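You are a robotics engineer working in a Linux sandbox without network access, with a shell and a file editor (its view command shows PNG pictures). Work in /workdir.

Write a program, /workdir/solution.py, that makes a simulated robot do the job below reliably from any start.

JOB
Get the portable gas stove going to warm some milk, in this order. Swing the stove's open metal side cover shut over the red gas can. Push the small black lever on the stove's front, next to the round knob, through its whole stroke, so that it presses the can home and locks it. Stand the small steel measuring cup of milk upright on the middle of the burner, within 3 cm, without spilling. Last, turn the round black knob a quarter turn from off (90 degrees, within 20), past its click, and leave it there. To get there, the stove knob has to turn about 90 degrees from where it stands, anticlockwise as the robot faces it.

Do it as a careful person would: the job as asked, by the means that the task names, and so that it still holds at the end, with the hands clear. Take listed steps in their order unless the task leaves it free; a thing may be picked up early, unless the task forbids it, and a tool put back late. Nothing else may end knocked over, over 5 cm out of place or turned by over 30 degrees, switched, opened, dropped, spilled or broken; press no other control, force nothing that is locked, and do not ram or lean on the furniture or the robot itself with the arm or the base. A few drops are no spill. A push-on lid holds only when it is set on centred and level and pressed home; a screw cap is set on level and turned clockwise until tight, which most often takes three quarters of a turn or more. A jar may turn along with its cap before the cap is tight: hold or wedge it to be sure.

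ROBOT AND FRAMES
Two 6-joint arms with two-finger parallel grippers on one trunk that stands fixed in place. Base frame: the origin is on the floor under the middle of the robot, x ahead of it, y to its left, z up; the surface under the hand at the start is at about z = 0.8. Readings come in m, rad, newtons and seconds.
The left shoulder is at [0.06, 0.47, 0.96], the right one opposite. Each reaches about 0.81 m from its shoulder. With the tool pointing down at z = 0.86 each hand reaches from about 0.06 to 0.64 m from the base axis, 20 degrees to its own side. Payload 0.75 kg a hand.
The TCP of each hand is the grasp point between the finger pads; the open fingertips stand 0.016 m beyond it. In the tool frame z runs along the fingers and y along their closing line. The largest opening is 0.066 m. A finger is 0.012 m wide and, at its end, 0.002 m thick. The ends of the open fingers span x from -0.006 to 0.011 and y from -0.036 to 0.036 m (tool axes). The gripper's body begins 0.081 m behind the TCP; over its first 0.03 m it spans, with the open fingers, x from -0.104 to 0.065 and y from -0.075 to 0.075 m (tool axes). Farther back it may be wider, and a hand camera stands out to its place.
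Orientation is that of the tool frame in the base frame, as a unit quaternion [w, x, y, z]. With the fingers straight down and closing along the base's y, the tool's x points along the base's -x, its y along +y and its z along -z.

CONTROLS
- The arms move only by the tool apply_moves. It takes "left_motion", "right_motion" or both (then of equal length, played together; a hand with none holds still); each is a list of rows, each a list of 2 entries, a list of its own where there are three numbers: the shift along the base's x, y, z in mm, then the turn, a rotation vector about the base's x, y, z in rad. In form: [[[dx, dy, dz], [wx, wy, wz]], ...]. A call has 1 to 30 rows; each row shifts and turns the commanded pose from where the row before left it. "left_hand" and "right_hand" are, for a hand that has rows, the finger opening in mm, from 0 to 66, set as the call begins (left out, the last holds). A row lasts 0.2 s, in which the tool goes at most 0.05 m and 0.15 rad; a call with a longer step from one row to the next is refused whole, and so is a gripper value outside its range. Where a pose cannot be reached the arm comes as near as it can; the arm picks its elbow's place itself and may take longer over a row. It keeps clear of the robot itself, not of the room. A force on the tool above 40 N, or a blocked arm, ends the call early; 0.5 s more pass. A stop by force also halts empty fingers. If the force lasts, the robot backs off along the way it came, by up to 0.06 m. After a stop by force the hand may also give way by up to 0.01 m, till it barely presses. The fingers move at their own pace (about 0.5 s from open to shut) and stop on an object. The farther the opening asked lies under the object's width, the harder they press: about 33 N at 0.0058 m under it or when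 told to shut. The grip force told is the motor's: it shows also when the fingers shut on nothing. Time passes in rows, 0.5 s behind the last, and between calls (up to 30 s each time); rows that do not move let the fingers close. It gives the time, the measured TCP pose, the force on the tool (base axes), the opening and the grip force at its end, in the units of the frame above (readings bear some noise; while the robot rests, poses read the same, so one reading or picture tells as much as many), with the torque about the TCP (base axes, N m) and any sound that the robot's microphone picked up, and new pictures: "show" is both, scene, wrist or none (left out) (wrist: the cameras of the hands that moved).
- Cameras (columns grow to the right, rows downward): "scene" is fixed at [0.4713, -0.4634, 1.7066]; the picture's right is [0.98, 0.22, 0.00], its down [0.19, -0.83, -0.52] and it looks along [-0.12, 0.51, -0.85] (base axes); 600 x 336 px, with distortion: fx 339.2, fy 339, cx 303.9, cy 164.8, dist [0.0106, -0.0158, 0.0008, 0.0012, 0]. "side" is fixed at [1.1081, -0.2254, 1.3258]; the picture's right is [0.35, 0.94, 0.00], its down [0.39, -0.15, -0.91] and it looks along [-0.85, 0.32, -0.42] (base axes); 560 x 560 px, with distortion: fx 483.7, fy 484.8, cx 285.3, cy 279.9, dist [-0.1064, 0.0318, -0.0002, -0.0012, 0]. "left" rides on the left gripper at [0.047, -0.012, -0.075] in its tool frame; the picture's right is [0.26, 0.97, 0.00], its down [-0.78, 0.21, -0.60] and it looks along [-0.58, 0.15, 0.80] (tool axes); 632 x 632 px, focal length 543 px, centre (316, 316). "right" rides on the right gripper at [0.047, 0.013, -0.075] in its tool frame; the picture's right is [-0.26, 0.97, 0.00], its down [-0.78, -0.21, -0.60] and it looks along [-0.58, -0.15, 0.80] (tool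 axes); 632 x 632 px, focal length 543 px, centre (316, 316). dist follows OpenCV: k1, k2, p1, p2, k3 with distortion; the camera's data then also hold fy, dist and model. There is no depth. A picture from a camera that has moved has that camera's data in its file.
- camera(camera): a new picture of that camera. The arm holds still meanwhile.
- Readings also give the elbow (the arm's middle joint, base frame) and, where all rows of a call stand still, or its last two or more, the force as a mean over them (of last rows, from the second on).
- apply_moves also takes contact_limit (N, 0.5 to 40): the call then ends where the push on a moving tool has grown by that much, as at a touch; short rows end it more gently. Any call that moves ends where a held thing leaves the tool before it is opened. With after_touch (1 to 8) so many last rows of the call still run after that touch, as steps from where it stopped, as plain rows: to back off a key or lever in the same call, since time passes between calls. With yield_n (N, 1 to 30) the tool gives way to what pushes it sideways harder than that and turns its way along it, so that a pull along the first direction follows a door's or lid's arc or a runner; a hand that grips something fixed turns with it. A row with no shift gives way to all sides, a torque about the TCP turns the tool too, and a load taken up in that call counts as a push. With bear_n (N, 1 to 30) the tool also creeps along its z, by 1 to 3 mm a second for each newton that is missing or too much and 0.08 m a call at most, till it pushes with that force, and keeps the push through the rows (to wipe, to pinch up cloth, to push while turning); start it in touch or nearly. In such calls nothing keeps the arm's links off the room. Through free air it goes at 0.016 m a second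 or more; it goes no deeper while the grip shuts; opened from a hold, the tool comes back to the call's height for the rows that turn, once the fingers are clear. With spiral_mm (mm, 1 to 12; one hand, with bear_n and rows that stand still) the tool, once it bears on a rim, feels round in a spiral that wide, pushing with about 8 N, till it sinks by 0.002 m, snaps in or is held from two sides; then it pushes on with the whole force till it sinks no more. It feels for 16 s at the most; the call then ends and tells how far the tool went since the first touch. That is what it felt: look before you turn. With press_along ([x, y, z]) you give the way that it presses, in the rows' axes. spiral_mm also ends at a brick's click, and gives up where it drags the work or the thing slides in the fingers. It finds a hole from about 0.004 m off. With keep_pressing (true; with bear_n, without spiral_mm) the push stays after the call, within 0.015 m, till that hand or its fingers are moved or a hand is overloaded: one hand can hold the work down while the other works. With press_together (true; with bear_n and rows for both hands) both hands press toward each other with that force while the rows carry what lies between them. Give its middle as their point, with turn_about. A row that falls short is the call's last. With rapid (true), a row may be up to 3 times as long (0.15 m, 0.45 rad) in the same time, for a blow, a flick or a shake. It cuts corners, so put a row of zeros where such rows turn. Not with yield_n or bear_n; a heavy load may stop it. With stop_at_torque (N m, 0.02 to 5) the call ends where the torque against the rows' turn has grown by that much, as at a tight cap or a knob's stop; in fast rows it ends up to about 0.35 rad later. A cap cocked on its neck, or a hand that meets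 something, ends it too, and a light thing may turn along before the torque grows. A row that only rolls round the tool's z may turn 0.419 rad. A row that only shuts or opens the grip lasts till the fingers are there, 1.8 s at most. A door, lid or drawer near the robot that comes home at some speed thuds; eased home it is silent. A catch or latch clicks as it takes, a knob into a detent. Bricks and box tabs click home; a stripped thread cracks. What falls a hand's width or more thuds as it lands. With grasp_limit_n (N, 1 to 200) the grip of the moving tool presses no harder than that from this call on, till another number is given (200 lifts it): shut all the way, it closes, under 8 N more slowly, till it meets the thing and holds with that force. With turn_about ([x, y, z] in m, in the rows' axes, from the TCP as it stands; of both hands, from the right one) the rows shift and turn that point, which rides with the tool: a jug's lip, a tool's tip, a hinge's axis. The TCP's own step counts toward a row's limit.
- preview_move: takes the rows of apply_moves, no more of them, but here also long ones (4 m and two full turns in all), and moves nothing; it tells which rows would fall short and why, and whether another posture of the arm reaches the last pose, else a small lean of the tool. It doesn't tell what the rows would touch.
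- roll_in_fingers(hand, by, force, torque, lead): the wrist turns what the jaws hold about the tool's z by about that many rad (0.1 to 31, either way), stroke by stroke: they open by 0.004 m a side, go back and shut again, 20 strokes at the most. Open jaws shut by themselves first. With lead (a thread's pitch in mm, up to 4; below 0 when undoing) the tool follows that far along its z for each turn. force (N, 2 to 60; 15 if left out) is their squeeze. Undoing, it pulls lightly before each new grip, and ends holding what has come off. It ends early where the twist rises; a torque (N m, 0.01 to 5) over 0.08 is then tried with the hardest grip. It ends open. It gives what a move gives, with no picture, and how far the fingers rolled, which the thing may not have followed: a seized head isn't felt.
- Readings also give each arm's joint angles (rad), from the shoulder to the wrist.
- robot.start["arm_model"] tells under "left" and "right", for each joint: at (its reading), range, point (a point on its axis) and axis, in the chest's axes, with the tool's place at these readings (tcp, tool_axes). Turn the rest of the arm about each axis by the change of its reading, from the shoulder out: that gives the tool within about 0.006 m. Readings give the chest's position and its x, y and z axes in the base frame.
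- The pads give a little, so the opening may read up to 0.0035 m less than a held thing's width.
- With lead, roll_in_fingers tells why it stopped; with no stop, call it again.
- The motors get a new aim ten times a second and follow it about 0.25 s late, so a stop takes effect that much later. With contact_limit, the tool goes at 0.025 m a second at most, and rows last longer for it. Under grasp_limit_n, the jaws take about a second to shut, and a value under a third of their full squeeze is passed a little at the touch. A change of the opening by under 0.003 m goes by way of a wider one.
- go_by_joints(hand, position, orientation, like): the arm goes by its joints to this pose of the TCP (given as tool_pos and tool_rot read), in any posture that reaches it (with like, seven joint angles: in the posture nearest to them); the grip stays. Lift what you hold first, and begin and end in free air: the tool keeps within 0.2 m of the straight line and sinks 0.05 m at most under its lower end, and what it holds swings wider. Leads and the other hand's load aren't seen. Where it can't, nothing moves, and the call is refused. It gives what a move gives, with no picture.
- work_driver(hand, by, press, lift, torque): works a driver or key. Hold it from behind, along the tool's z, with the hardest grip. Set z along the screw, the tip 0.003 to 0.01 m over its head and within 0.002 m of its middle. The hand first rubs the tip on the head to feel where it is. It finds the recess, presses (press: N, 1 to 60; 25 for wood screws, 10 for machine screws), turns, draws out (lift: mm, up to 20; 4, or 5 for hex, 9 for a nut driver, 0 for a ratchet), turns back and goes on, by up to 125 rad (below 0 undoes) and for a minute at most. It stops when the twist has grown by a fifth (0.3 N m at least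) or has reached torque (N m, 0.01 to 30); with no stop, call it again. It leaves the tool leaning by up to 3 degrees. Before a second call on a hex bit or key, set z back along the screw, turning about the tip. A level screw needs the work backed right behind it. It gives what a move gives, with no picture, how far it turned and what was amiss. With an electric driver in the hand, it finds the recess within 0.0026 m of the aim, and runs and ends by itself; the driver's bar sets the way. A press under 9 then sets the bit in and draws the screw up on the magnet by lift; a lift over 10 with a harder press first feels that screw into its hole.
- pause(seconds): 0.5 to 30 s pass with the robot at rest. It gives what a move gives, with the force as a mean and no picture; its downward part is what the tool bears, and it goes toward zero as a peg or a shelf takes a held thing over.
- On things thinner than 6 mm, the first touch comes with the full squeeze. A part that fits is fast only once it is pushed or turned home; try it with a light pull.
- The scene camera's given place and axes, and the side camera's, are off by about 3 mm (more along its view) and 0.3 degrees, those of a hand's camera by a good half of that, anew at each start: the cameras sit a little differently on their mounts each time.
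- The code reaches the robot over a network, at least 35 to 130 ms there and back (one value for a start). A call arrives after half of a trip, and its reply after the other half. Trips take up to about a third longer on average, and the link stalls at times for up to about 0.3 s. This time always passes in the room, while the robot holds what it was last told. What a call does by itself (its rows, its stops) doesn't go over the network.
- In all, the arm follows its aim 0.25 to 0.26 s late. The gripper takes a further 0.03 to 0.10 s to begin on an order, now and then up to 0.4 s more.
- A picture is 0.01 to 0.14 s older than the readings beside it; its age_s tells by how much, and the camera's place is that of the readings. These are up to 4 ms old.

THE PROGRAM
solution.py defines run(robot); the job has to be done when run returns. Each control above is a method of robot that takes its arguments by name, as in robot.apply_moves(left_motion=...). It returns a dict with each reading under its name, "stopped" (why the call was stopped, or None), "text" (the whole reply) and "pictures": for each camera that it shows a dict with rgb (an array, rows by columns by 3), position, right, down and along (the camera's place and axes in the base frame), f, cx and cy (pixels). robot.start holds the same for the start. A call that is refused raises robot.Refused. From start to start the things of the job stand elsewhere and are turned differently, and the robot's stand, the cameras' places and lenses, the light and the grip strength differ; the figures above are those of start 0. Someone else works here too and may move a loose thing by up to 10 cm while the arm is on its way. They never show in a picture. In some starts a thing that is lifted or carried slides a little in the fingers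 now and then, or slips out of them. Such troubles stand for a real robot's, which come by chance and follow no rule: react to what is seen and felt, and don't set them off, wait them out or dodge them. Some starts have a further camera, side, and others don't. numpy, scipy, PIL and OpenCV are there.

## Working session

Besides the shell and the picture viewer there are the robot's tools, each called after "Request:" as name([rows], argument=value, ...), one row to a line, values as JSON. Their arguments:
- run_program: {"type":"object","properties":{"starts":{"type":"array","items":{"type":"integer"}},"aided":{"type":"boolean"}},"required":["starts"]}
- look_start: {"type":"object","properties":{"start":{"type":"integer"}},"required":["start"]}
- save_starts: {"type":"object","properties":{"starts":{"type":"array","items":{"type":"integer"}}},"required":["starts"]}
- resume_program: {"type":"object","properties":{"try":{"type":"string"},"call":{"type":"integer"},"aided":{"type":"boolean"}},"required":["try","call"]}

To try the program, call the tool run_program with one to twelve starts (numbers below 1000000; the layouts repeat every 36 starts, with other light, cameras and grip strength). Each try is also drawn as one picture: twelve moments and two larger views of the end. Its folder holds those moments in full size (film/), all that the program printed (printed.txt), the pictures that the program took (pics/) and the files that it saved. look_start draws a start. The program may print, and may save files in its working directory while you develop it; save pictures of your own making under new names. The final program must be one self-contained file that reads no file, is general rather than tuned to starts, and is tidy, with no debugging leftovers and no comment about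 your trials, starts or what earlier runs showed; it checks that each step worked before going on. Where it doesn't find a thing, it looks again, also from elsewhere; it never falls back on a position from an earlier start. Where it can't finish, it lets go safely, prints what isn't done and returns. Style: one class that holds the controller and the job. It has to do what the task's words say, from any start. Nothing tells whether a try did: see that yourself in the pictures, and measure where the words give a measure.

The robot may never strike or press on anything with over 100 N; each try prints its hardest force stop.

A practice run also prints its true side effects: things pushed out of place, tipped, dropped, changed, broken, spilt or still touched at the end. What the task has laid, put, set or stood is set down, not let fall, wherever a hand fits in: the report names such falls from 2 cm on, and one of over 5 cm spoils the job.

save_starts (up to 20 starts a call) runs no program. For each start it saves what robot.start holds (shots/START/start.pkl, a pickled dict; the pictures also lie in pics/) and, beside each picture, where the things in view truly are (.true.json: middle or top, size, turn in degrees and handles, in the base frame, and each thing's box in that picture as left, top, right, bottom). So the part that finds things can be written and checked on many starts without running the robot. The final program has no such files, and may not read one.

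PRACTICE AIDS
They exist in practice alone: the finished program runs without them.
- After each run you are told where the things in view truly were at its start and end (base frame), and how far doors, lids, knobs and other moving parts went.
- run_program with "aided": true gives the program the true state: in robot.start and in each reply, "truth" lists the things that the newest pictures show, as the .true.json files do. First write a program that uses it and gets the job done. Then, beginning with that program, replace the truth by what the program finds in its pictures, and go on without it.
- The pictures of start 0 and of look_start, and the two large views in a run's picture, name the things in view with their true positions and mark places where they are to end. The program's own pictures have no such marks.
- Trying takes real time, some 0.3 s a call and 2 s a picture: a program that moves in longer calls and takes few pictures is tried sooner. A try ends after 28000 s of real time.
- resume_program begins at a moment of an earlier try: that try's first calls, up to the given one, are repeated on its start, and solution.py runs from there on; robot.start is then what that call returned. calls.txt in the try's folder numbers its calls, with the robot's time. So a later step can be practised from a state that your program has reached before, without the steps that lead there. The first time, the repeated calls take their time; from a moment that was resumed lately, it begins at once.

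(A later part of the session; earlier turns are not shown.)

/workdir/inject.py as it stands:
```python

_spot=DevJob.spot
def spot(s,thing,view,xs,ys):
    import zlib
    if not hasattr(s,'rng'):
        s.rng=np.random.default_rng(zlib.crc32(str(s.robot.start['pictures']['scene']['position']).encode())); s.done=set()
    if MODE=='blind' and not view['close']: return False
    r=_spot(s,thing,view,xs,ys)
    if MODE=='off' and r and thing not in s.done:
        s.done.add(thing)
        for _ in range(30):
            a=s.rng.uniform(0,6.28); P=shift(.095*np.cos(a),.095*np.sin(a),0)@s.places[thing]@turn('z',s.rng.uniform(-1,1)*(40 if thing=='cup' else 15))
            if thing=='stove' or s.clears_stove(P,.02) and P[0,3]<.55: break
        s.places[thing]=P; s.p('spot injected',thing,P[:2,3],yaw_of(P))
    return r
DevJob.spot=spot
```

```bash
cd /workdir && ls && cat mk.sh && wc -l vision.py job.py dev.py inject.py
```

```text
D.pkl
K.pkl
ba.py
base.py
crop.py
dev.py
dv.py
e1.py
e2.py
e3.py
e4.py
e5.py
e6.py
e7.py
ed.py
inject.py
job.py
job_handle.py
mk.sh
mont.py
pics
runs
sfm.py
shots
show.sh
solution.py
start0
sum.py
t.py
t10.py
t11.py
t2.py
t3.py
t4.py
t5.py
t6.py
t7.py
t8.py
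t9.py
tab.py
v
vis.py
vision.py
vision_handle.py
#!/bin/bash
cat "$@" > solution.py
  526 vision.py
  532 job.py
   77 dev.py
   16 inject.py
 1151 total
```

```bash
cd /workdir && cat vision.py
```

```text
"""Light the portable gas stove: shut its cover, lock the can, stand the cup on the burner, turn the knob.

The arms' readings are too coarse for such small parts, so the stove and the cup are found by
fitting their outlines to the pictures, and every reach is corrected by what the hand's camera sees.
Poses are 4 x 4 matrices and lengths are in metres; shapes are written in millimetres.
"""
from collections import namedtuple
from contextlib import suppress
from functools import lru_cache, partial
from itertools import product, takewhile

import cv2
import numpy as np
from scipy.ndimage import map_coordinates
from scipy.spatial import ConvexHull
from scipy.spatial.transform import Rotation

MM = 0.001
TABLE_Z = 0.8

HANDS = ("left", "right")
JOINTS = [0, 1, 3, 4, 5, 6]
STICTION = np.array([2.5, 19, 5, 3, 3.5, 3]) / 1000     # how far each joint trails its command, rad
WRIST_BEHIND_TOOL = 0.2
WRIST_REACH = 0.585
WIDE = 66                                               # finger openings are in millimetres

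# Stove frame: origin on the table under its middle, x from its front to its back, y to the left.
KNOB_FACE = np.array([-135.2, -101.0, 40.0]) * MM
LEVER = np.array([-116.7, -33.8, 54.0]) * MM
LEVER_STROKE = 24 * MM
BURNER = np.array([9.0, 41.0, 85.0]) * MM
HINGE = np.array([0.0, -49.6, 69.5]) * MM
CAN = np.array([15.0, -103.0, 44.0]) * MM

# Cup frame: origin under the middle of its bowl, x along its handle.
RIM_RADIUS = 39 * MM
RIM_Z = 51.5 * MM
HANDLE_Z = 50.5 * MM
HANDLE_LENGTH = 125 * MM
MILK_Z = 27 * MM

# What the left hand's fingers leave free of its camera's picture; the right hand's is mirrored.
FREE_WHEN_OPEN = [(0, 0), (632, 0), (632, 280), (490, 212), (452, 272), (522, 632), (0, 632), (0, 490),
                  (165, 205), (165, 122), (0, 128)]
FREE_WHEN_HOLDING = [(0, 0), (632, 0), (632, 350), (345, 178), (305, 168), (88, 222), (0, 200)]

BLACK, GREY, LIGHT, RED, VAGUE = range(5)
BRIGHTER, REDDER, EITHER = range(3)

# The share of a thing's edges found in their place, the camera's pose in its frame, and that pose's covariance.
Fit = namedtuple("Fit", "score camera spread")


# ---------------------------------------------------------------- geometry

def shift(*offset):
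    pose = np.eye(4)
    pose[:3, 3] = np.ravel(offset)
    return pose


def spin(rotvec):
    pose = np.eye(4)
    pose[:3, :3] = Rotation.from_rotvec(rotvec).as_matrix()
    return pose


def turn(axis, degrees):
    return spin(np.eye(3)["xyz".index(axis)] * np.radians(degrees))


def about(point, rotation):
    return shift(point) @ rotation @ shift(-np.asarray(point))


def rotvec_of(pose):
    return Rotation.from_matrix(pose[:3, :3]).as_rotvec()


def nudged(pose, step):
    """The pose shifted by step[:3] and turned on the spot by step[3:], both in the outer axes."""
    return shift(step[:3]) @ about(pose[:3, 3], spin(step[3:])) @ pose


def step_between(start, end):
    return np.r_[end[:3, 3] - start[:3, 3], rotvec_of(end @ np.linalg.inv(start))]


def carried(pose, points):
    return np.asarray(points) @ pose[:3, :3].T + pose[:3, 3]


def yaw_of(pose):
    return np.degrees(np.arctan2(pose[1, 0], pose[0, 0]))


def tilt_of(pose):
    return np.degrees(np.arccos(np.clip(pose[2, 2], -1, 1)))


def standing(x, y, yaw, z=TABLE_Z):
    return shift(x, y, z) @ turn("z", yaw)


def wrapped(degrees):
    return (degrees + 180) % 360 - 180


def circle(radius, z, count=32):
    angle = np.linspace(0, 2 * np.pi, count, endpoint=False)
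    return np.c_[radius * np.cos(angle), radius * np.sin(angle), np.full(count, z)]


# ---------------------------------------------------------------- shapes of the stove and the cup

def box(xs, ys, zs):
    return np.array([(x, y, z) for x in xs for y in ys for z in zs]) * MM


def prism(xs, section):
    """A (y, z) section drawn out along x."""
    return np.array([(x, y, z) for x in xs for y, z in section]) * MM


def lathe(axis_point, profile, count=32):
    """A body of revolution about a line along x, from (x, radius) pairs."""
    rings = np.vstack([circle(radius * MM, x * MM, count) for x, radius in profile])
    return rings[:, [2, 0, 1]] + axis_point * [0, 1, 1]


@lru_cache(maxsize=None)
def stove_parts(cover_open, lever_down, with_cup):
    """The stove as convex parts: (tone, corners, face planes)."""
    lever = LEVER - [0, 0, LEVER_STROKE * lever_down]
    bow = [(-107 + 0.0019 * (y - 45) ** 2, y) for y in np.linspace(-46, 138, 9)] + [(113, -46), (113, 138)]
    parts = [
        (LIGHT, np.array([(x, y, z) for x, y in bow for z in (8, 62)]) * MM),
        (BLACK, lathe(KNOB_FACE, [(-133.2, 17.3), (-108, 21.2)])),
        (BLACK, lathe(KNOB_FACE, [(-108, 33.2), (-104.1, 37.3), (-95.2, 39.3)])),
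        (BLACK, prism((-100.5, -93), [(-70, 16.1), (-43.6, 19.3), (-43.6, 58.1), (-70, 60.5)])),
        (BLACK, lever + np.vstack([box((-9.5, 9.5), (-4.5, 4.5), (-4.5, 4.5)),
                                   box((-5.5, 5.5), (-6.7, 6.7), (-4.5, 4.5)),
                                   box((-5.5, 5.5), (-4.5, 4.5), (-6.6, 6.6))])),
        (BLACK, lever + box((0, 22), (-2.8, 2.8), (-2, 2))),
        (BLACK, prism((-108, -107.7), [(2.5, 22), (-0.7, 29), (5.7, 29)])),
        (BLACK, prism((-108, -107.7), [(2.5, 47.1), (-0.7, 40.1), (5.7, 40.1)])),
    ]
    over_burner = shift(BURNER * [1, 1, 0])
    support = [[(45.7, 92.1), (46, 88), (71.6, 85.6), (115.7, 87.9), (133.5, 96.8), (128.6, 98.9), (108, 97)],
               [(71.6, 85.6), (79.9, 63.1), (110.1, 64.7), (109.7, 86)],
               [(128.6, 98.9), (133.5, 96.8), (136.1, 102.3), (132.2, 104.1)]]
    for azimuth in (43.8, 139.2, -136.3, -40.7):
        for piece in support:
            plate = np.array([(r, side, z) for r, z in piece for side in (-1.8, 1.8)]) * MM
            parts.append((BLACK, carried(over_burner @ turn("z", azimuth), plate)))
    parts.append((GREY, carried(over_burner, np.vstack([circle(78.4, 63.1), circle(63.2, 74.7)]) * MM)))
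    parts.append((LIGHT, carried(over_burner, np.vstack([circle(62.3, 72, 24), circle(62.3, 75.5, 24)]) * MM)))
    ring = np.stack([circle(r, z, 24) for r in (62.5, 64.5) for z in (73.8, 85.2)], axis=1) * MM
    parts += [(BLACK, carried(over_burner, np.vstack([ring[i - 1], ring[i]]))) for i in range(len(ring))]
    shell = [(-52, 71), (-82, 81), (-103, 84), (-124, 78), (-137, 67), (-143, 48), (-141, 18)]
    if cover_open:
        swung = about(HINGE, turn("x", -108))
        for (y0, z0), (y1, z1) in zip(shell, shell[1:]):
            slat = prism((-93, 113), [(y0, z0), (y1, z1), (y0 + 1, z0 - 1)])
            parts.append((VAGUE, carried(swung, slat)))
        parts.append((VAGUE, box((-93, 113), (-140, -50), (8, 30))))
        parts.append((LIGHT, lathe(KNOB_FACE, [(-94, 42), (-88, 42)])))
        parts.append((RED, lathe(CAN, [(-62, 20), (-50, 32.5), (84, 32.5)])))
    else:
        parts.append((LIGHT, prism((-93, 113), shell + [(-135, 8), (-52, 8)])))
        parts.append((BLACK, lathe(HINGE, [(-94.4, 2.3), (113.6, 2.3)], 12)))
        hole = np.vstack([circle(8.9, -0.1), circle(8.9, 0.1)]) * MM
        parts.append((BLACK, carried(shift(np.array([-55.7, -106.9, 84.3]) * MM) @ turn("x", 5.5), hole)))
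    if with_cup:
        parts.append((VAGUE, BURNER + np.vstack([circle(48, 0), circle(48, 55)]) * MM))
    return [(tone, corners, np.unique(ConvexHull(corners).equations.round(7), axis=0)) for tone, corners in parts]


def first_parts_hit(parts, origin, rays):
    """For each ray, the index of the nearest part that it meets, or -1."""
    nearest, found = np.full(len(rays), np.inf), np.full(len(rays), -1)
    for index, (_, _, planes) in enumerate(parts):
        slope = rays @ planes[:, :3].T + 1e-12
        depth = -(planes[:, :3] @ origin + planes[:, 3]) / slope
        enter = np.where(slope < 0, depth, 0).max(axis=1)
        hit = (enter < np.where(slope > 0, depth, np.inf).min(axis=1)) & (enter < nearest)
        nearest[hit], found[hit] = enter[hit], index
    return found


def stove_edges(parts, view, camera, whole=False):
    """Points of the stove where the camera should see an edge, the way it rises there, and its kind."""
    spacing, margin = view["spacing"], view["spacing"] / 3
    points, normals, owners = [], [], []
    for index, (_, corners, _) in enumerate(parts):
        pixels = project(view, camera, corners)
        hull = cv2.convexHull(pixels.astype(np.float32), returnPoints=False).ravel()
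        sides = pixels[np.roll(hull, -1)] - pixels[hull]
        lengths = np.linalg.norm(sides, axis=1) + 1e-9
        ends = np.cumsum(lengths)
        along = np.arange(spacing / 2, min(ends[-1], 5000), spacing)
        side = np.searchsorted(ends, along)
        rest = ((ends[side] - along) / lengths[side])[:, None]
        points.append(rest * corners[hull][side] + (1 - rest) * corners[np.roll(hull, -1)][side])
        normals.append(sides[side][:, ::-1] * [1, -1] / lengths[side, None])
        owners.append(np.full(len(side), index))
    points, normals, owners = np.vstack(points), np.vstack(normals), np.concatenate(owners)
    shown = in_sight(view, project(view, camera, points)) | whole
    points, normals, owners = points[shown], normals[shown], owners[shown]
    rays = points - camera[:3, 3]
    aside = normals @ camera[:3, :2].T * (rays @ camera[:3, 2])[:, None] / view["f"]
    hit = first_parts_hit(parts, camera[:3, 3], np.vstack([rays + k * aside for k in (-0.3, -margin, 0.5, margin)]))
    hit = hit.reshape(4, -1)
    inner, deeper, outer, farther = np.array([part[0] for part in parts] + [LIGHT])[hit]
    red = (inner == RED) | (outer == RED)
    keep = (hit[0] == owners) & (inner == deeper) & (outer == farther) & (inner != outer)
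    keep &= red | (np.maximum(inner, outer) != VAGUE)
    rises = np.where(np.where(red, outer == RED, outer > inner), 1, -1)
    return points[keep], (normals * rises[:, None])[keep], np.where(red, REDDER, BRIGHTER)[keep]


def cup_edges(view, camera, whole=False):
    """Like stove_edges, for the cup's rim, the far shore of its milk and its handle."""
    eye = camera[:3, 3]
    pitch = min(view["spacing"] * np.linalg.norm(eye - [0, 0, RIM_Z]) / view["f"], 8 * MM)
    count = int(2 * np.pi * RIM_RADIUS / pitch)
    rim, milk = circle(RIM_RADIUS, RIM_Z, count), circle(36.5 * MM, MILK_Z, count // (2 if view["close"] else 1))
    at_rim = milk + (eye - milk) * ((RIM_Z - MILK_Z) / (eye[2] - MILK_Z))
    milk = milk[np.hypot(at_rim[:, 0], at_rim[:, 1]) < 0.85 * RIM_RADIUS]
    half = np.array([(45, 7.3), (72, 8), (97, 9), (112, 9.8), (119, 8.2), (123.3, 4.5), (124.7, 0)]) * MM
    line = np.vstack([half, half[-2::-1] * [1, -1]])
    ends = np.r_[0, np.cumsum(np.linalg.norm(np.diff(line, axis=0), axis=1))]
    along = np.arange(pitch / 2, ends[-1], pitch)
    handle = np.c_[np.interp(along, ends, line[:, 0]), np.interp(along, ends, line[:, 1]), 0 * along + HANDLE_Z]
    points = np.vstack([milk, rim, handle])
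    tangents = np.vstack([np.cross(points[:-len(handle)], [0, 0, 1]), np.gradient(handle, axis=0)])
    kinds = np.where(np.arange(len(points)) < len(milk), EITHER if view["close"] else BRIGHTER, EITHER)
    pixels = project(view, camera, points)
    run = project(view, camera, points + 1e-3 * tangents) - pixels
    normals = run[:, ::-1] * [-1, 1] / (np.linalg.norm(run, axis=1, keepdims=True) + 1e-12)
    shown = in_sight(view, pixels) | whole
    return points[shown], normals[shown], kinds[shown]


# ---------------------------------------------------------------- pictures

def prepared(picture, name, outline=FREE_WHEN_OPEN):
    """A picture with its camera's pose, its edge slopes and the pixels that the fingers leave free."""
    close = name in ("left", "right")
    view = dict(picture, close=close, spacing=6.0 if close else 2.5, maps={})
    axes = np.array([picture["right"], picture["down"], picture["along"]]).T
    view["pose"] = shift(picture["position"]) @ spin(Rotation.from_matrix(axes).as_rotvec())
    rgb = cv2.GaussianBlur(picture["rgb"].astype(np.float32), (0, 0), 0.9 if close else 0.5)
    grey = rgb.mean(axis=2)
    red = (rgb[..., 0] - rgb[..., 1:].max(axis=2)).clip(0) / (rgb[..., 0] + 25)
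    level = cv2.GaussianBlur(grey, (0, 0), 6) + 20
    slopes = [np.stack([cv2.Sobel(layer, -1, 1, 0), cv2.Sobel(layer, -1, 0, 1)]) / 8 for layer in (grey, red)]
    view.update(grey=grey, red=red, slopes=[slopes[0] / level, slopes[1], 2.5 * slopes[0] / level])
    view["free"] = np.ones(grey.shape, np.uint8)
    if close:
        free = cv2.fillPoly(0 * view["free"], [np.array(outline)], 1)
        view["free"] = free if name == "left" else free[:, ::-1].copy()
    return view


def pixels_of(view, seen):
    """Pixels of points that are given in the camera's own axes."""
    depth = np.maximum(seen[..., 2], 0.01)
    x, y = seen[..., 0] / depth, seen[..., 1] / depth
    if view.get("dist") is not None:
        k1, k2, p1, p2, k3 = view["dist"]
        r = np.minimum(x * x + y * y, 1.5)
        gain = 1 + r * (k1 + r * (k2 + r * k3))
        x, y = x * gain + 2 * p1 * x * y + p2 * (r + 2 * x * x), y * gain + p1 * (r + 2 * y * y) + 2 * p2 * x * y
    return np.stack([view["f"] * x + view["cx"], view.get("fy", view["f"]) * y + view["cy"]], axis=-1) - 0.5


def project(view, camera, points):
    return pixels_of(view, (np.asarray(points) - camera[:3, 3]) @ camera[:3, :3])


def sampled(layer, pixels):
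    return map_coordinates(layer, [pixels[..., 1], pixels[..., 0]], order=1, output=np.float32)


def in_sight(view, pixels):
    return sampled(view["free"], pixels) > 0.99


def edge_strength(along, across, either):
    """From 0 to 1, how much a slope looks like an edge that rises the expected way."""
    along = np.where(either, np.abs(along), along)
    clean = (along - 1.2 * np.abs(across)).clip(0) ** 2
    return clean / (clean + 0.03 ** 2)


def edge_map(view, kind, sector):
    """Where edges of this kind that rise toward this sixteenth of the compass lie nearby."""
    sector %= 8 if kind == EITHER else 16
    if (kind, sector) not in view["maps"]:
        c, s = np.float32([np.cos(sector * np.pi / 8), np.sin(sector * np.pi / 8)])
        gx, gy = view["slopes"][kind]
        strength = edge_strength(c * gx + s * gy, c * gy - s * gx, kind == EITHER)
        if view["close"]:
            strength = cv2.dilate(strength, np.ones((5, 5), np.uint8))
        near = cv2.GaussianBlur(strength, (0, 0), 2.5 if view["close"] else 0.7)
        clutter = cv2.blur(strength, (41, 41) if view["close"] else (15, 15))
        view["maps"][kind, sector] = np.pad(((near - clutter) * view["free"])[1:-1, 1:-1], 1)
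    return view["maps"][kind, sector]


def rough_scores(view, edges, cameras):
    """How well the edges suit the picture for each of many camera poses."""
    height, width = view["grey"].shape
    inverse = np.linalg.inv(cameras)[:, :3].astype(np.float32).reshape(-1, 4)
    edges = [column[::1 + len(column) // 200] for column in edges]
    scores = np.zeros(len(cameras))
    for point, normal, kind in zip(*edges):
        pixels = np.rint(pixels_of(view, (inverse @ np.float32([*point, 1])).reshape(-1, 3))).astype(int)
        layer = edge_map(view, kind, round(np.arctan2(normal[1], normal[0]) * 8 / np.pi))
        scores += layer[pixels[:, 1].clip(0, height - 1), pixels[:, 0].clip(0, width - 1)]
    return scores / max(len(edges[0]), 1)


def nearest_edges(view, pixels, normals, kinds, reach):
    """The offset along each normal to the best edge within reach, and that edge's strength."""
    offsets = np.arange(-reach, reach + 0.01, 0.5)
    probes = pixels[:, None] + offsets[:, None] * normals[:, None]
    along, across = np.zeros((2, *probes.shape[:2]))
    for kind in np.unique(kinds):
        rows = kinds == kind
        gx, gy = (sampled(layer, probes[rows]) for layer in view["slopes"][kind])
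        c, s = normals[rows, :1], normals[rows, 1:]
        along[rows], across[rows] = c * gx + s * gy, c * gy - s * gx
    either = (kinds == EITHER)[:, None]
    rise = np.where(either, np.abs(along), along)
    crest = np.pad((rise[:, 1:-1] >= rise[:, :-2]) & (rise[:, 1:-1] >= rise[:, 2:]), ((0, 0), (1, 1)))
    strength = edge_strength(along, across, either) * crest
    best = np.argmax(strength * np.abs(rise) ** 0.3 * np.exp(-(offsets / reach) ** 2), axis=1)
    return offsets[best], strength[np.arange(len(best)), best]


def fitted(view, edges_of, camera, guess, doubt, pivot, reaches):
    """Move the camera's pose, given in the thing's frame, till the thing's edges lie on the picture's.

    doubt tells how far the pose may stray from guess: three shifts, then three turns about pivot.
    """
    def posed(state):
        return shift(state[:3] * doubt[:3]) @ about(pivot, spin(state[3:] * doubt[3:])) @ guess

    change = camera @ np.linalg.inv(guess)
    state = np.r_[carried(change, pivot) - pivot, rotvec_of(change)] / doubt
    for reach in reaches:
        points, normals, kinds = edges_of(view, posed(state))
        if len(points) < 30:
            return Fit(0.0, camera, np.diag(doubt ** 2))
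        for _ in range(4):
            pixels = project(view, posed(state), points)
            offset, strength = nearest_edges(view, pixels, normals, kinds, reach)
            moved = [project(view, posed(state + 0.01 * unit), points) - pixels for unit in np.eye(6)]
            slope = np.einsum("kij,ij->ik", moved, normals) / 0.01
            step = np.zeros(6)
            for _ in range(4):
                weight = 0.3 * strength / (1 + ((offset - slope @ step) / (0.3 * reach)) ** 2) ** 2
                spread = np.linalg.inv(slope.T * weight @ slope + np.eye(6))
                step = spread @ (slope.T @ (weight * offset) - state)
            state = state + step
    miss = (offset - slope @ step) / (2.0 if view["close"] else 1.0)
    score = np.sum(strength * np.exp(-0.5 * miss ** 2)) / (len(miss) + 8)
    return Fit(score, posed(state), spread * np.outer(doubt, doubt))


def fitted_from_hand(view, edges_of, guess, sway, slack=0.015):
    """The hand camera's pose in a thing's frame, from a guess good to sway degrees and slack metres."""
    swings = np.radians(np.arange(-sway, sway + 0.01, 0.6))
    rolls = np.radians(np.linspace(-1, 1, 7) * min(sway, 9))
    turns = np.array(np.meshgrid(swings, swings, rolls)).reshape(3, -1).T
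    moves = np.tile(np.eye(4), (3, len(turns), 1, 1))
    moves[..., :3, :3] = Rotation.from_rotvec(turns).as_matrix()
    moves[..., 2, 3] = np.array([[-0.8], [0], [0.8]]) * slack
    cameras = guess @ moves.reshape(-1, 4, 4)
    scores = rough_scores(view, edges_of(view, guess), cameras)
    doubt = np.array([slack, slack, 0.01, 0.07, 0.07, 0.12])
    fits = []
    for _ in range(4):
        camera = cameras[np.argmax(scores)]
        scores[np.einsum("nij,ij->n", cameras[:, :3, :3], camera[:3, :3]) > 1 + 2 * np.cos(0.04)] = -np.inf
        fits.append(fitted(view, edges_of, camera, guess, doubt, guess[:3, 3], (12, 6, 3)))
    return max(fits, key=lambda fit: fit.score)


def found_on_table(view, edges_of, xs, ys, yaws):
    """The likeliest poses of a thing that stands within these spans, as (score, pose), best first."""
    tile = 0.16
    steps = np.arange(-tile / 2, tile / 2, 0.004)
    grid = np.array(np.meshgrid(steps, steps, np.radians([-6, -3, 0, 3, 6]))).reshape(3, -1).T
    peaks = []
    for x, y, yaw in product(np.arange(*xs, tile) + tile / 2, np.arange(*ys, tile) + tile / 2, np.arange(*yaws, 15)):
        poses = np.tile(shift(x, y, TABLE_Z), (len(grid), 1, 1))
        poses[:, :2, 3] += grid[:, :2]
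        shown = in_sight(view, project(view, view["pose"], poses[:, :3, 3] + [0, 0, RIM_Z]))
        if not shown.any():
            continue
        poses[:, :3, :3] = Rotation.from_rotvec((grid[:, 2:] + np.radians(yaw)) * [0, 0, 1]).as_matrix()
        poses = poses[shown]
        middle = standing(*poses[:, :2, 3].mean(axis=0), yaw)
        edges = edges_of(view, np.linalg.inv(middle) @ view["pose"], whole=True)
        scores = rough_scores(view, edges, np.linalg.inv(poses) @ view["pose"])
        peaks.append((scores.max(), poses[np.argmax(scores)]))
    found = []
    for _, pose in sorted(peaks, key=lambda peak: -peak[0])[:6 if view["close"] else 16]:
        guess = np.linalg.inv(pose) @ view["pose"]
        if view["close"]:
            fit = fitted_from_hand(view, edges_of, guess, sway=3, slack=0.025)
        else:
            doubt = np.array([0.01, 0.01, 0.003, 0.003, 0.003, 0.1])
            fit = fitted(view, edges_of, guess, guess, doubt, np.zeros(3), (3, 2))
        pose = view["pose"] @ np.linalg.inv(fit.camera)
        found.append((fit.score, standing(*pose[:2, 3], yaw_of(pose))))
    return sorted(found, key=lambda entry: -entry[0])


def evidence(view, edges_of, camera):
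    """How many more of the expected edges are there than are missing."""
    points, normals, kinds = edges_of(view, camera)
    _, strength = nearest_edges(view, project(view, camera, points), normals, kinds, 5)
    return np.sum(2 * strength - 1)


def holds_milk(view, camera):
    """Whether the milk's shore shows on the cup's far wall."""
    points, normals, kinds = cup_edges(view, camera)
    _, strength = nearest_edges(view, project(view, camera, points), normals, kinds, 10)
    return np.sum(strength[points[:, 2] == MILK_Z] - 0.4) >= 0


def pointer_angle(view, camera):
    """How far the white line on the knob's face is turned from off, in degrees, or None if it doesn't show."""
    play = np.arange(-2.5, 2.6, 0.5)
    angles, ys, zs = np.array(np.meshgrid(np.arange(-20, 190, 2), play, play)).reshape(3, -1)
    outward = np.c_[0 * angles, np.sin(np.radians(angles)), np.cos(np.radians(angles))][:, None]
    lines = KNOB_FACE + (np.c_[0 * ys, ys, zs][:, None] + outward * np.linspace(8.3, 14.7, 9)[:, None]) * MM
    aside = np.cross(outward, [1.3 * MM, 0, 0])
    left, middle, right = (sampled(view["grey"], project(view, camera, lines + k * aside)) for k in (-1, 0, 1))
    ridge = (middle - np.maximum(left, right)) / (np.maximum(left, right) + 15)
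    scores = ridge.mean(axis=1) - ridge.std(axis=1)
    best = np.argmax(scores * (1 - 0.01 * (ys ** 2 + zs ** 2)))
    return angles[best] if scores[best] > 0.15 else None


def settled_in_fingers(view, camera, cup):
    """The cup's pose once the shutting fingers have pushed and twisted it; all poses are in the tool's frame."""
    pushes, twists = np.array(np.meshgrid(np.arange(-4, 4.1, 0.5), np.arange(-15, 16))).reshape(2, -1)
    cups = np.array([shift(0, push * MM, 0) @ turn("z", twist) @ cup for push, twist in zip(pushes, twists)])
    scores = rough_scores(view, cup_edges(view, np.linalg.inv(cup) @ camera), np.linalg.inv(cups) @ camera)
    return cups[np.argmax(scores - 0.01 * ((pushes / 2) ** 2 + (twists / 7) ** 2))]


def slide_in_fingers(view, camera, cup):
    """How far the cup has slid toward the fingertips, from where its rim crosses the gap between the fingers."""
    inward = np.sign(camera[1, 3])
    first = int(view["cx"]) - 45
    finger = first + np.argmax(inward * np.diff(np.log(view["grey"][380:480, first:first + 90] + 10).mean(axis=0)))
    rim = carried(cup, circle(RIM_RADIUS, RIM_Z, 360))
    rim = rim[rim[:, 0] < -10 * MM]
    crossing = rim[np.argmin(np.abs(project(view, camera, rim)[:, 0] - finger - 9 * inward))]
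    slides = np.arange(-4, 22, 0.5) * MM
    rows = project(view, camera, crossing + np.outer(slides, [0, 0, 1]))[:, 1]
    strip = sampled(view["grey"], np.stack(np.meshgrid(finger + inward * np.arange(7, 12), rows), axis=-1))
    changed = np.abs(np.log((strip[3:] + 10) / (strip[:-3] + 10))).mean(axis=1) > 0.08
    return max(slides[3:][changed].min(initial=slides[-1]), 0)


# ---------------------------------------------------------------- arms

def chain_of(start, hand):
    model, chest = start["arm_model"][hand], shift(start["chest position"])
    chest[:3, :3] = np.transpose(start["chest axes"])
    chain = {key: np.array(model[key], float)[JOINTS] for key in ("at", "range", "point", "axis")}
    chain["point"], chain["axis"] = carried(chest, chain["point"]), chain["axis"] @ chest[:3, :3].T
    chain["tool"] = chest @ shift(model["tcp"]) @ spin(rotvec_of(np.transpose(model["tool_axes"])))
    return chain


def arm_pose(chain, angles):
    """The tool's pose at these joint angles, and how it moves with each of them."""
    pose, axes, points = np.eye(4), [], []
    for axis, point, angle in zip(chain["axis"], chain["point"], angles - chain["at"]):
        axes.append(pose[:3, :3] @ axis)
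        points.append(carried(pose, point))
        pose = pose @ about(point, spin(axis * angle))
    pose = pose @ chain["tool"]
    return pose, np.c_[np.cross(axes, pose[:3, 3] - np.array(points)), axes].T


def arm_angles(chain, goal, angles):
    """The joint angles near the given ones that bring the tool nearest to the goal."""
    for _ in range(40):
        pose, slope = arm_pose(chain, angles)
        step = np.linalg.solve(slope.T @ slope + 1e-5 * np.eye(6), slope.T @ step_between(pose, goal))
        angles = np.clip(angles + step / max(1, np.abs(step).max() / 0.2), *chain["range"].T)
        if np.abs(step).max() < 1e-3:
            break
    return angles


def line_between(start, end, pace):
    """Poses along the straight way, at most pace metres and 3 * pace radians apart."""
    step = step_between(start, end)
    count = max(1, int(np.ceil(max(np.linalg.norm(step[:3]), np.linalg.norm(step[3:]) / 3) / pace)))
    return [nudged(start, step * (index + 1) / count) for index in range(count)]


def gap(one, other):
    """The distance between two poses, a turn counting as its arc at 8 cm."""
    return np.linalg.norm(step_between(one, other) * [1, 1, 1, 0.08, 0.08, 0.08])


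def leaning(position, yaw=0, lean=0):
    """The tool pointing down at a position given in millimetres, its fingers leaning ahead."""
    return shift(np.multiply(position, MM)) @ turn("z", yaw) @ turn("y", 180 - lean)


def doubt_of(shifts, turns):
    return np.r_[np.multiply(shifts, MM), np.radians(turns)]
```

```bash
cd /workdir && sed -n 1,290p job.py
```

```text
# ---------------------------------------------------------------- the job

TABLE_SPAN = {"stove": ((0.31, 0.78), (0.03, 0.5)), "cup": ((0.2, 0.68), (-0.48, 0.48))}
YAW_SPAN = {"stove": (-30, 31), "cup": (-180, 180)}
GOOD_SCORE = {"stove": 0.38, "cup": 0.6}
WIDTHS = {"lever": (9, 20), "cup": (1.3, 8), "knob": (31, 46)}
OVER_TABLE, OVER_STOVE = 0.025, 0.13                    # heights at which the cup is carried
NUDGE = doubt_of([3, 3, 0], [0, 0, 1])                  # how far a grasp may push a loose thing

# Where the left hand looks from, in the stove's frame.
STOVE_OVERVIEW = leaning((-170, 0, 290), -15, -5)
FRONT_VIEW = leaning((-175, -75, 110), 0, 20)
BURNER_VIEW = leaning((-90, 60, 240), -25, -5)

PARKING = {hand: leaning((260, y, TABLE_Z / MM + 270)) for hand, y in zip(HANDS, (400, -400))}

# The hand that holds the cup, its tool's pose in the cup's frame, where the cup stood, and its slide at the grasp.
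Hold = namedtuple("Hold", "hand grip origin slide")


class StoveJob:
    """Drives the arms, keeps track of where they and the things truly are, and does the job.

    A step that goes wrong raises RuntimeError; the hands then let go and the step is tried afresh.
    """

    def __init__(self, robot):
        self.robot = robot
        self.reading = robot.start
        self.clicks = 0
        self.chains = {hand: chain_of(robot.start, hand) for hand in HANDS}
        self.lead = {hand: np.zeros(6) for hand in HANDS}
        self.sag = {hand: np.zeros(6) for hand in HANDS}
        self.first_poses = {hand: self.read_pose(hand) for hand in HANDS}
        self.places = {}
        self.not_at = {"stove": [], "cup": []}
        self.hold = None
        self.cover_open, self.lever_down = True, False
        self.knob_turned = 0.0

        # A Kalman filter's state, six numbers each: the things' poses and, for each arm, the steady
        # errors of its joint readings, their passing play, and the error of its camera's mount.
        names = ["stove", "cup", *product(HANDS, ("offset", "play", "mount"))]
        self.block = {name: slice(6 * index, 6 * index + 6) for index, name in enumerate(names)}
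        self.state, self.spread = np.zeros(6 * len(names)), np.zeros((6 * len(names),) * 2)
        for hand in HANDS:
            self.forget((hand, "offset"), np.radians([2.5, 1.5, 1.5, 4, 3, 4]))
            self.forget((hand, "mount"), doubt_of([1.7] * 3, [0.2] * 3))

    # ------------------------------------------------------------ what is known

    def forget(self, name, doubt):
        block = self.block[name]
        self.state[block] = self.spread[block] = self.spread[:, block] = 0
        self.loosen(name, doubt)

    def loosen(self, name, doubt):
        self.spread[self.block[name], self.block[name]] += np.diag(np.square(doubt))

    def angles(self, hand):
        return np.array(self.reading[hand + "_joint angles"])[JOINTS]

    def width(self, hand):
        return self.reading[hand + "_gripper_width"] / MM

    def read_pose(self, hand):
        w, x, y, z = self.reading[hand + "_tool_rot"]
        return shift(self.reading[hand + "_tool_pos"]) @ spin(Rotation.from_quat([x, y, z, w]).as_rotvec())

    def joint_errors(self, hand):
        return self.state[self.block[hand, "offset"]] + self.state[self.block[hand, "play"]]

    def tool(self, hand):
        """Where the tool truly is."""
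        chain, angles = self.chains[hand], self.angles(hand)
        error = arm_pose(chain, angles + self.joint_errors(hand))[0] @ np.linalg.inv(arm_pose(chain, angles)[0])
        return error @ self.read_pose(hand)

    def mount(self, hand, view):
        """The pose of the hand's camera on its tool."""
        return nudged(np.linalg.inv(self.read_pose(hand)) @ view["pose"], self.state[self.block[hand, "mount"]])

    def place(self, thing):
        if thing not in self.places:
            self.search(thing)
        return nudged(self.places[thing], self.state[self.block[thing]])

    def cup_on_stove(self):
        return "cup" in self.places and bool(self.places["cup"][2, 3] > TABLE_Z + BURNER[2] / 2)

    def room_to_stove(self, pose):
        x, y, _ = carried(np.linalg.inv(self.place("stove")), pose[:3, 3])
        return np.hypot(max(abs(x) - 0.135, 0), max(abs(y) - 0.145, 0))

    def camera_at(self, thing, hand, view):
        return np.linalg.inv(self.place(thing)) @ self.tool(hand) @ self.mount(hand, view)

    def learn(self, thing, hand, view, fit):
        """Correct the thing's place and the arm's errors by a fitted picture."""
        expected, before = self.camera_at(thing, hand, view), self.state
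        slope = np.zeros((6, len(before)))
        for index, unit in enumerate(np.eye(len(before))):
            self.state = before + 1e-5 * unit
            slope[:, index] = step_between(expected, self.camera_at(thing, hand, view)) / 1e-5
        self.state = before
        noise = 6 * fit.spread + np.diag(doubt_of([0.4] * 3, [0.1] * 3) ** 2)
        surprise = step_between(expected, fit.camera)
        if surprise @ np.linalg.solve(slope @ self.spread @ slope.T + noise, surprise) > 20:
            self.loosen(thing, doubt_of([50, 50, 0], [0, 0, 20]))
        gain = self.spread @ slope.T @ np.linalg.inv(slope @ self.spread @ slope.T + noise)
        for _ in range(3):
            surprise = step_between(self.camera_at(thing, hand, view), fit.camera)
            self.state = before + gain @ (surprise + slope @ (self.state - before))
        kept = np.eye(len(before)) - gain @ slope
        self.spread = kept @ self.spread @ kept.T + gain @ noise @ gain.T

    # ------------------------------------------------------------ looking

    def edges_of(self, thing, **changed):
        if thing == "cup":
            return cup_edges
        build = dict(cover_open=self.cover_open, lever_down=self.lever_down, with_cup=self.cup_on_stove())
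        return partial(stove_edges, stove_parts(**{**build, **changed}))

    def snap(self, hand, outline=FREE_WHEN_OPEN):
        self.send(hand, [np.zeros(6)], show="wrist")
        return prepared(self.reading["pictures"][hand], hand, outline)

    def spot(self, thing, view, xs, ys):
        """Search a picture for the thing, and take its place from there if it shows."""
        close = view["close"]
        for score, pose in found_on_table(view, self.edges_of(thing), xs, ys, YAW_SPAN[thing]):
            tried = not close and any(gap(pose, other) < 0.02 for other in self.not_at[thing])
            possible = thing == "stove" or self.room_to_stove(pose) > 0
            if possible and not tried and score > GOOD_SCORE[thing] - (0 if close else 0.05):
                self.places[thing] = pose
                distance, angle = (30, 6) if close else (7, 1.5)
                self.forget(thing, doubt_of([distance, distance, 1.5], [0.1, 0.1, angle]))
                return True
        return False

    def spot_from_hand(self, thing, hand, view, xs, ys):
        return self.spot(thing, dict(view, pose=self.tool(hand) @ self.mount(hand, view)), xs, ys)

    def search(self, thing):
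        """Find the thing with the fixed cameras, moving the arms in case they hide it, else with the hands' own."""
        for stands in ({}, self.first_poses, PARKING):
            for hand, pose in stands.items():
                self.travel(hand, pose)
            for name in [name for name in ("scene", "side") if name in self.robot.start["pictures"]]:
                view = prepared(self.robot.camera(camera=name)["pictures"][name], name)
                if self.spot(thing, view, *TABLE_SPAN[thing]):
                    return
        for hand, y, yaw in (("left", 280, -15), ("right", -120, 40), ("right", -330, 40), ("left", 100, -30)):
            self.make_way_for(hand)
            self.travel(hand, leaning((330, y, TABLE_Z / MM + 280), yaw))
            if self.spot_from_hand(thing, hand, self.snap(hand), *TABLE_SPAN[thing]):
                return
        raise RuntimeError(f"the {thing} is nowhere to be seen")

    def look(self, thing, hand, view=None):
        """Fit the thing in a picture of the hand's camera; gives the picture and the camera in the thing's frame."""
        if view is None:
            view = self.snap(hand)
            self.forget((hand, "play"), np.radians([0.15, 0.2, 0.25, 0.3, 0.3, 0.3]))
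        fit = fitted_from_hand(view, self.edges_of(thing), self.camera_at(thing, hand, view), sway=9)
        if fit.score < GOOD_SCORE[thing]:
            x, y = self.place(thing)[:2, 3]
            if self.spot_from_hand(thing, hand, view, (x - 0.16, x + 0.15), (y - 0.16, y + 0.15)):
                fit = fitted_from_hand(view, self.edges_of(thing), self.camera_at(thing, hand, view), sway=6)
        if fit.score < GOOD_SCORE[thing]:
            self.not_at[thing].append(self.places.pop(thing))
            raise RuntimeError(f"the {thing} is not where it was")
        self.learn(thing, hand, view, fit)
        return view, fit.camera

    def look_from(self, thing, hand, pose):
        """Look at the thing from a pose given in its frame, following it if it has been moved."""
        for _ in range(3):
            goal = self.place(thing) @ pose
            self.make_way_for(hand)
            self.travel(hand, goal)
            seen = self.look(thing, hand)
            if gap(self.tool(hand), self.place(thing) @ pose) < 0.025:
                return seen
        raise RuntimeError(f"the {hand} hand does not get to the {thing}")

    # ------------------------------------------------------------ moving

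    def send(self, hand, steps, **options):
        rows = [[(step[:3] / MM).tolist(), step[3:].tolist()] for step in steps]
        for first in range(0, len(rows), 30):
            self.reading = self.robot.apply_moves(**{hand + "_motion": rows[first:first + 30]}, **options)
            self.clicks += any("heard" in line and "click" in line for line in self.reading["text"].splitlines())
            if self.reading["stopped"]:
                self.lead[hand], self.sag[hand] = np.zeros((2, 6))
                raise RuntimeError(f"the {hand} hand was stopped: {self.reading['stopped']}")

    def fingers(self, hand, opening):
        self.send(hand, [np.zeros(6)], **{hand + "_hand": opening})

    def follow(self, hand, path, touching=False):
        """Lead the tool along true poses, with each joint's command ahead by its stiction.

        In free air, what a joint lags beyond that is sag, which the next move makes up for.
        While touching it is strain, which the next move takes back.
        """
        chain, errors, angles = self.chains[hand], self.joint_errors(hand), self.angles(hand)
        lead, sag = self.lead[hand], self.sag[hand]
        aims = [arm_pose(chain, angles + lead + sag)[0]]
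        for pose in path:
            target = arm_angles(chain, pose, angles + errors) - errors
            lead = np.clip(lead.clip(-STICTION, STICTION) + 8 * (target - angles), -STICTION, STICTION)
            angles = target
            aims += line_between(aims[-1], arm_pose(chain, angles + lead + sag)[0], 0.048)
        self.send(hand, [step_between(*pair) for pair in zip(aims, aims[1:])])
        lead = angles + lead - self.angles(hand)
        self.lead[hand] = lead if touching else lead.clip(-STICTION, STICTION)
        self.sag[hand] = np.clip(sag + lead - self.lead[hand], -0.04, 0.04)

    def move(self, hand, goal, pace=0.03, within=0.01):
        """Go straight to a pose, and close in on it till the tool is within that distance."""
        for _ in range(5):
            self.follow(hand, line_between(self.tool(hand), goal, pace))
            if gap(self.tool(hand), goal) < within:
                return
        if gap(self.tool(hand), goal) > 3 * within + 0.003:
            raise RuntimeError(f"the {hand} hand does not get where it should")

    def ease_off(self, hand):
        self.follow(hand, [self.tool(hand)])

    def travel(self, hand, goal):
        """Go to a pose; unless it is near, pass over the things on the table."""
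        start = self.tool(hand)
        if np.linalg.norm(goal[:2, 3] - start[:2, 3]) > 0.08:
            clear = TABLE_Z + (0.22 if self.cover_open else 0.15)
            up, over = (shift(0, 0, max(0, clear - pose[2, 3])) @ pose for pose in (start, goal))
            self.follow(hand, line_between(start, up, 0.03) + line_between(up, over, 0.04))
        self.move(hand, goal, within=0.006)

    def park(self, hand):
        if gap(self.tool(hand), PARKING[hand]) > 0.03:
            self.travel(hand, PARKING[hand])

    def make_way_for(self, hand):
        self.park("left" if hand == "right" else "right")

    def reaches(self, hand, pose):
        """Whether the arm gets to this pose with its joints well within their ranges and its wrist bent."""
        chain = self.chains[hand]
        if np.linalg.norm(carried(pose, [0, 0, -WRIST_BEHIND_TOOL]) - chain["point"][1]) > WRIST_REACH:
            return False
        angles = arm_angles(chain, pose, chain["at"])
        room = np.abs(chain["range"] - angles[:, None]).min()
        return gap(arm_pose(chain, angles)[0], pose) < MM and room > 0.12 and angles[4] > 0.35

    def grips(self, hand, name):
        least, most = WIDTHS[name]
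        return least < self.width(hand) < most

    def close_on(self, hand, name):
        self.fingers(hand, 0)
        if not self.grips(hand, name):
            raise RuntimeError(f"the fingers missed the {name}")

    def let_go(self):
        """Put back the cup if it is still held, open the hands and lift them off the work."""
        with suppress(RuntimeError):
            if self.hold and self.grips(self.hold.hand, "cup"):
                self.carry_cup(self.hold.origin)
        with suppress(RuntimeError):
            if self.hold:
                self.release_cup()
        for hand in HANDS:
            if self.tool(hand)[2, 3] < TABLE_Z + 0.2:
                with suppress(RuntimeError):
                    self.ease_off(hand)
                    self.fingers(hand, min(self.width(hand) + 16, WIDE))
                with suppress(RuntimeError):
                    self.move(hand, shift(0, 0, 0.04) @ self.tool(hand) @ shift(0, 0, -0.04), pace=0.015)
            self.fingers(hand, WIDE)

    # ------------------------------------------------------------ cover and lever

    def seems(self, view, camera, feature):
        """Whether the picture suits the stove better with this feature than without."""
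        yes, no = (evidence(view, self.edges_of("stove", **{feature: value}), camera) for value in (True, False))
```

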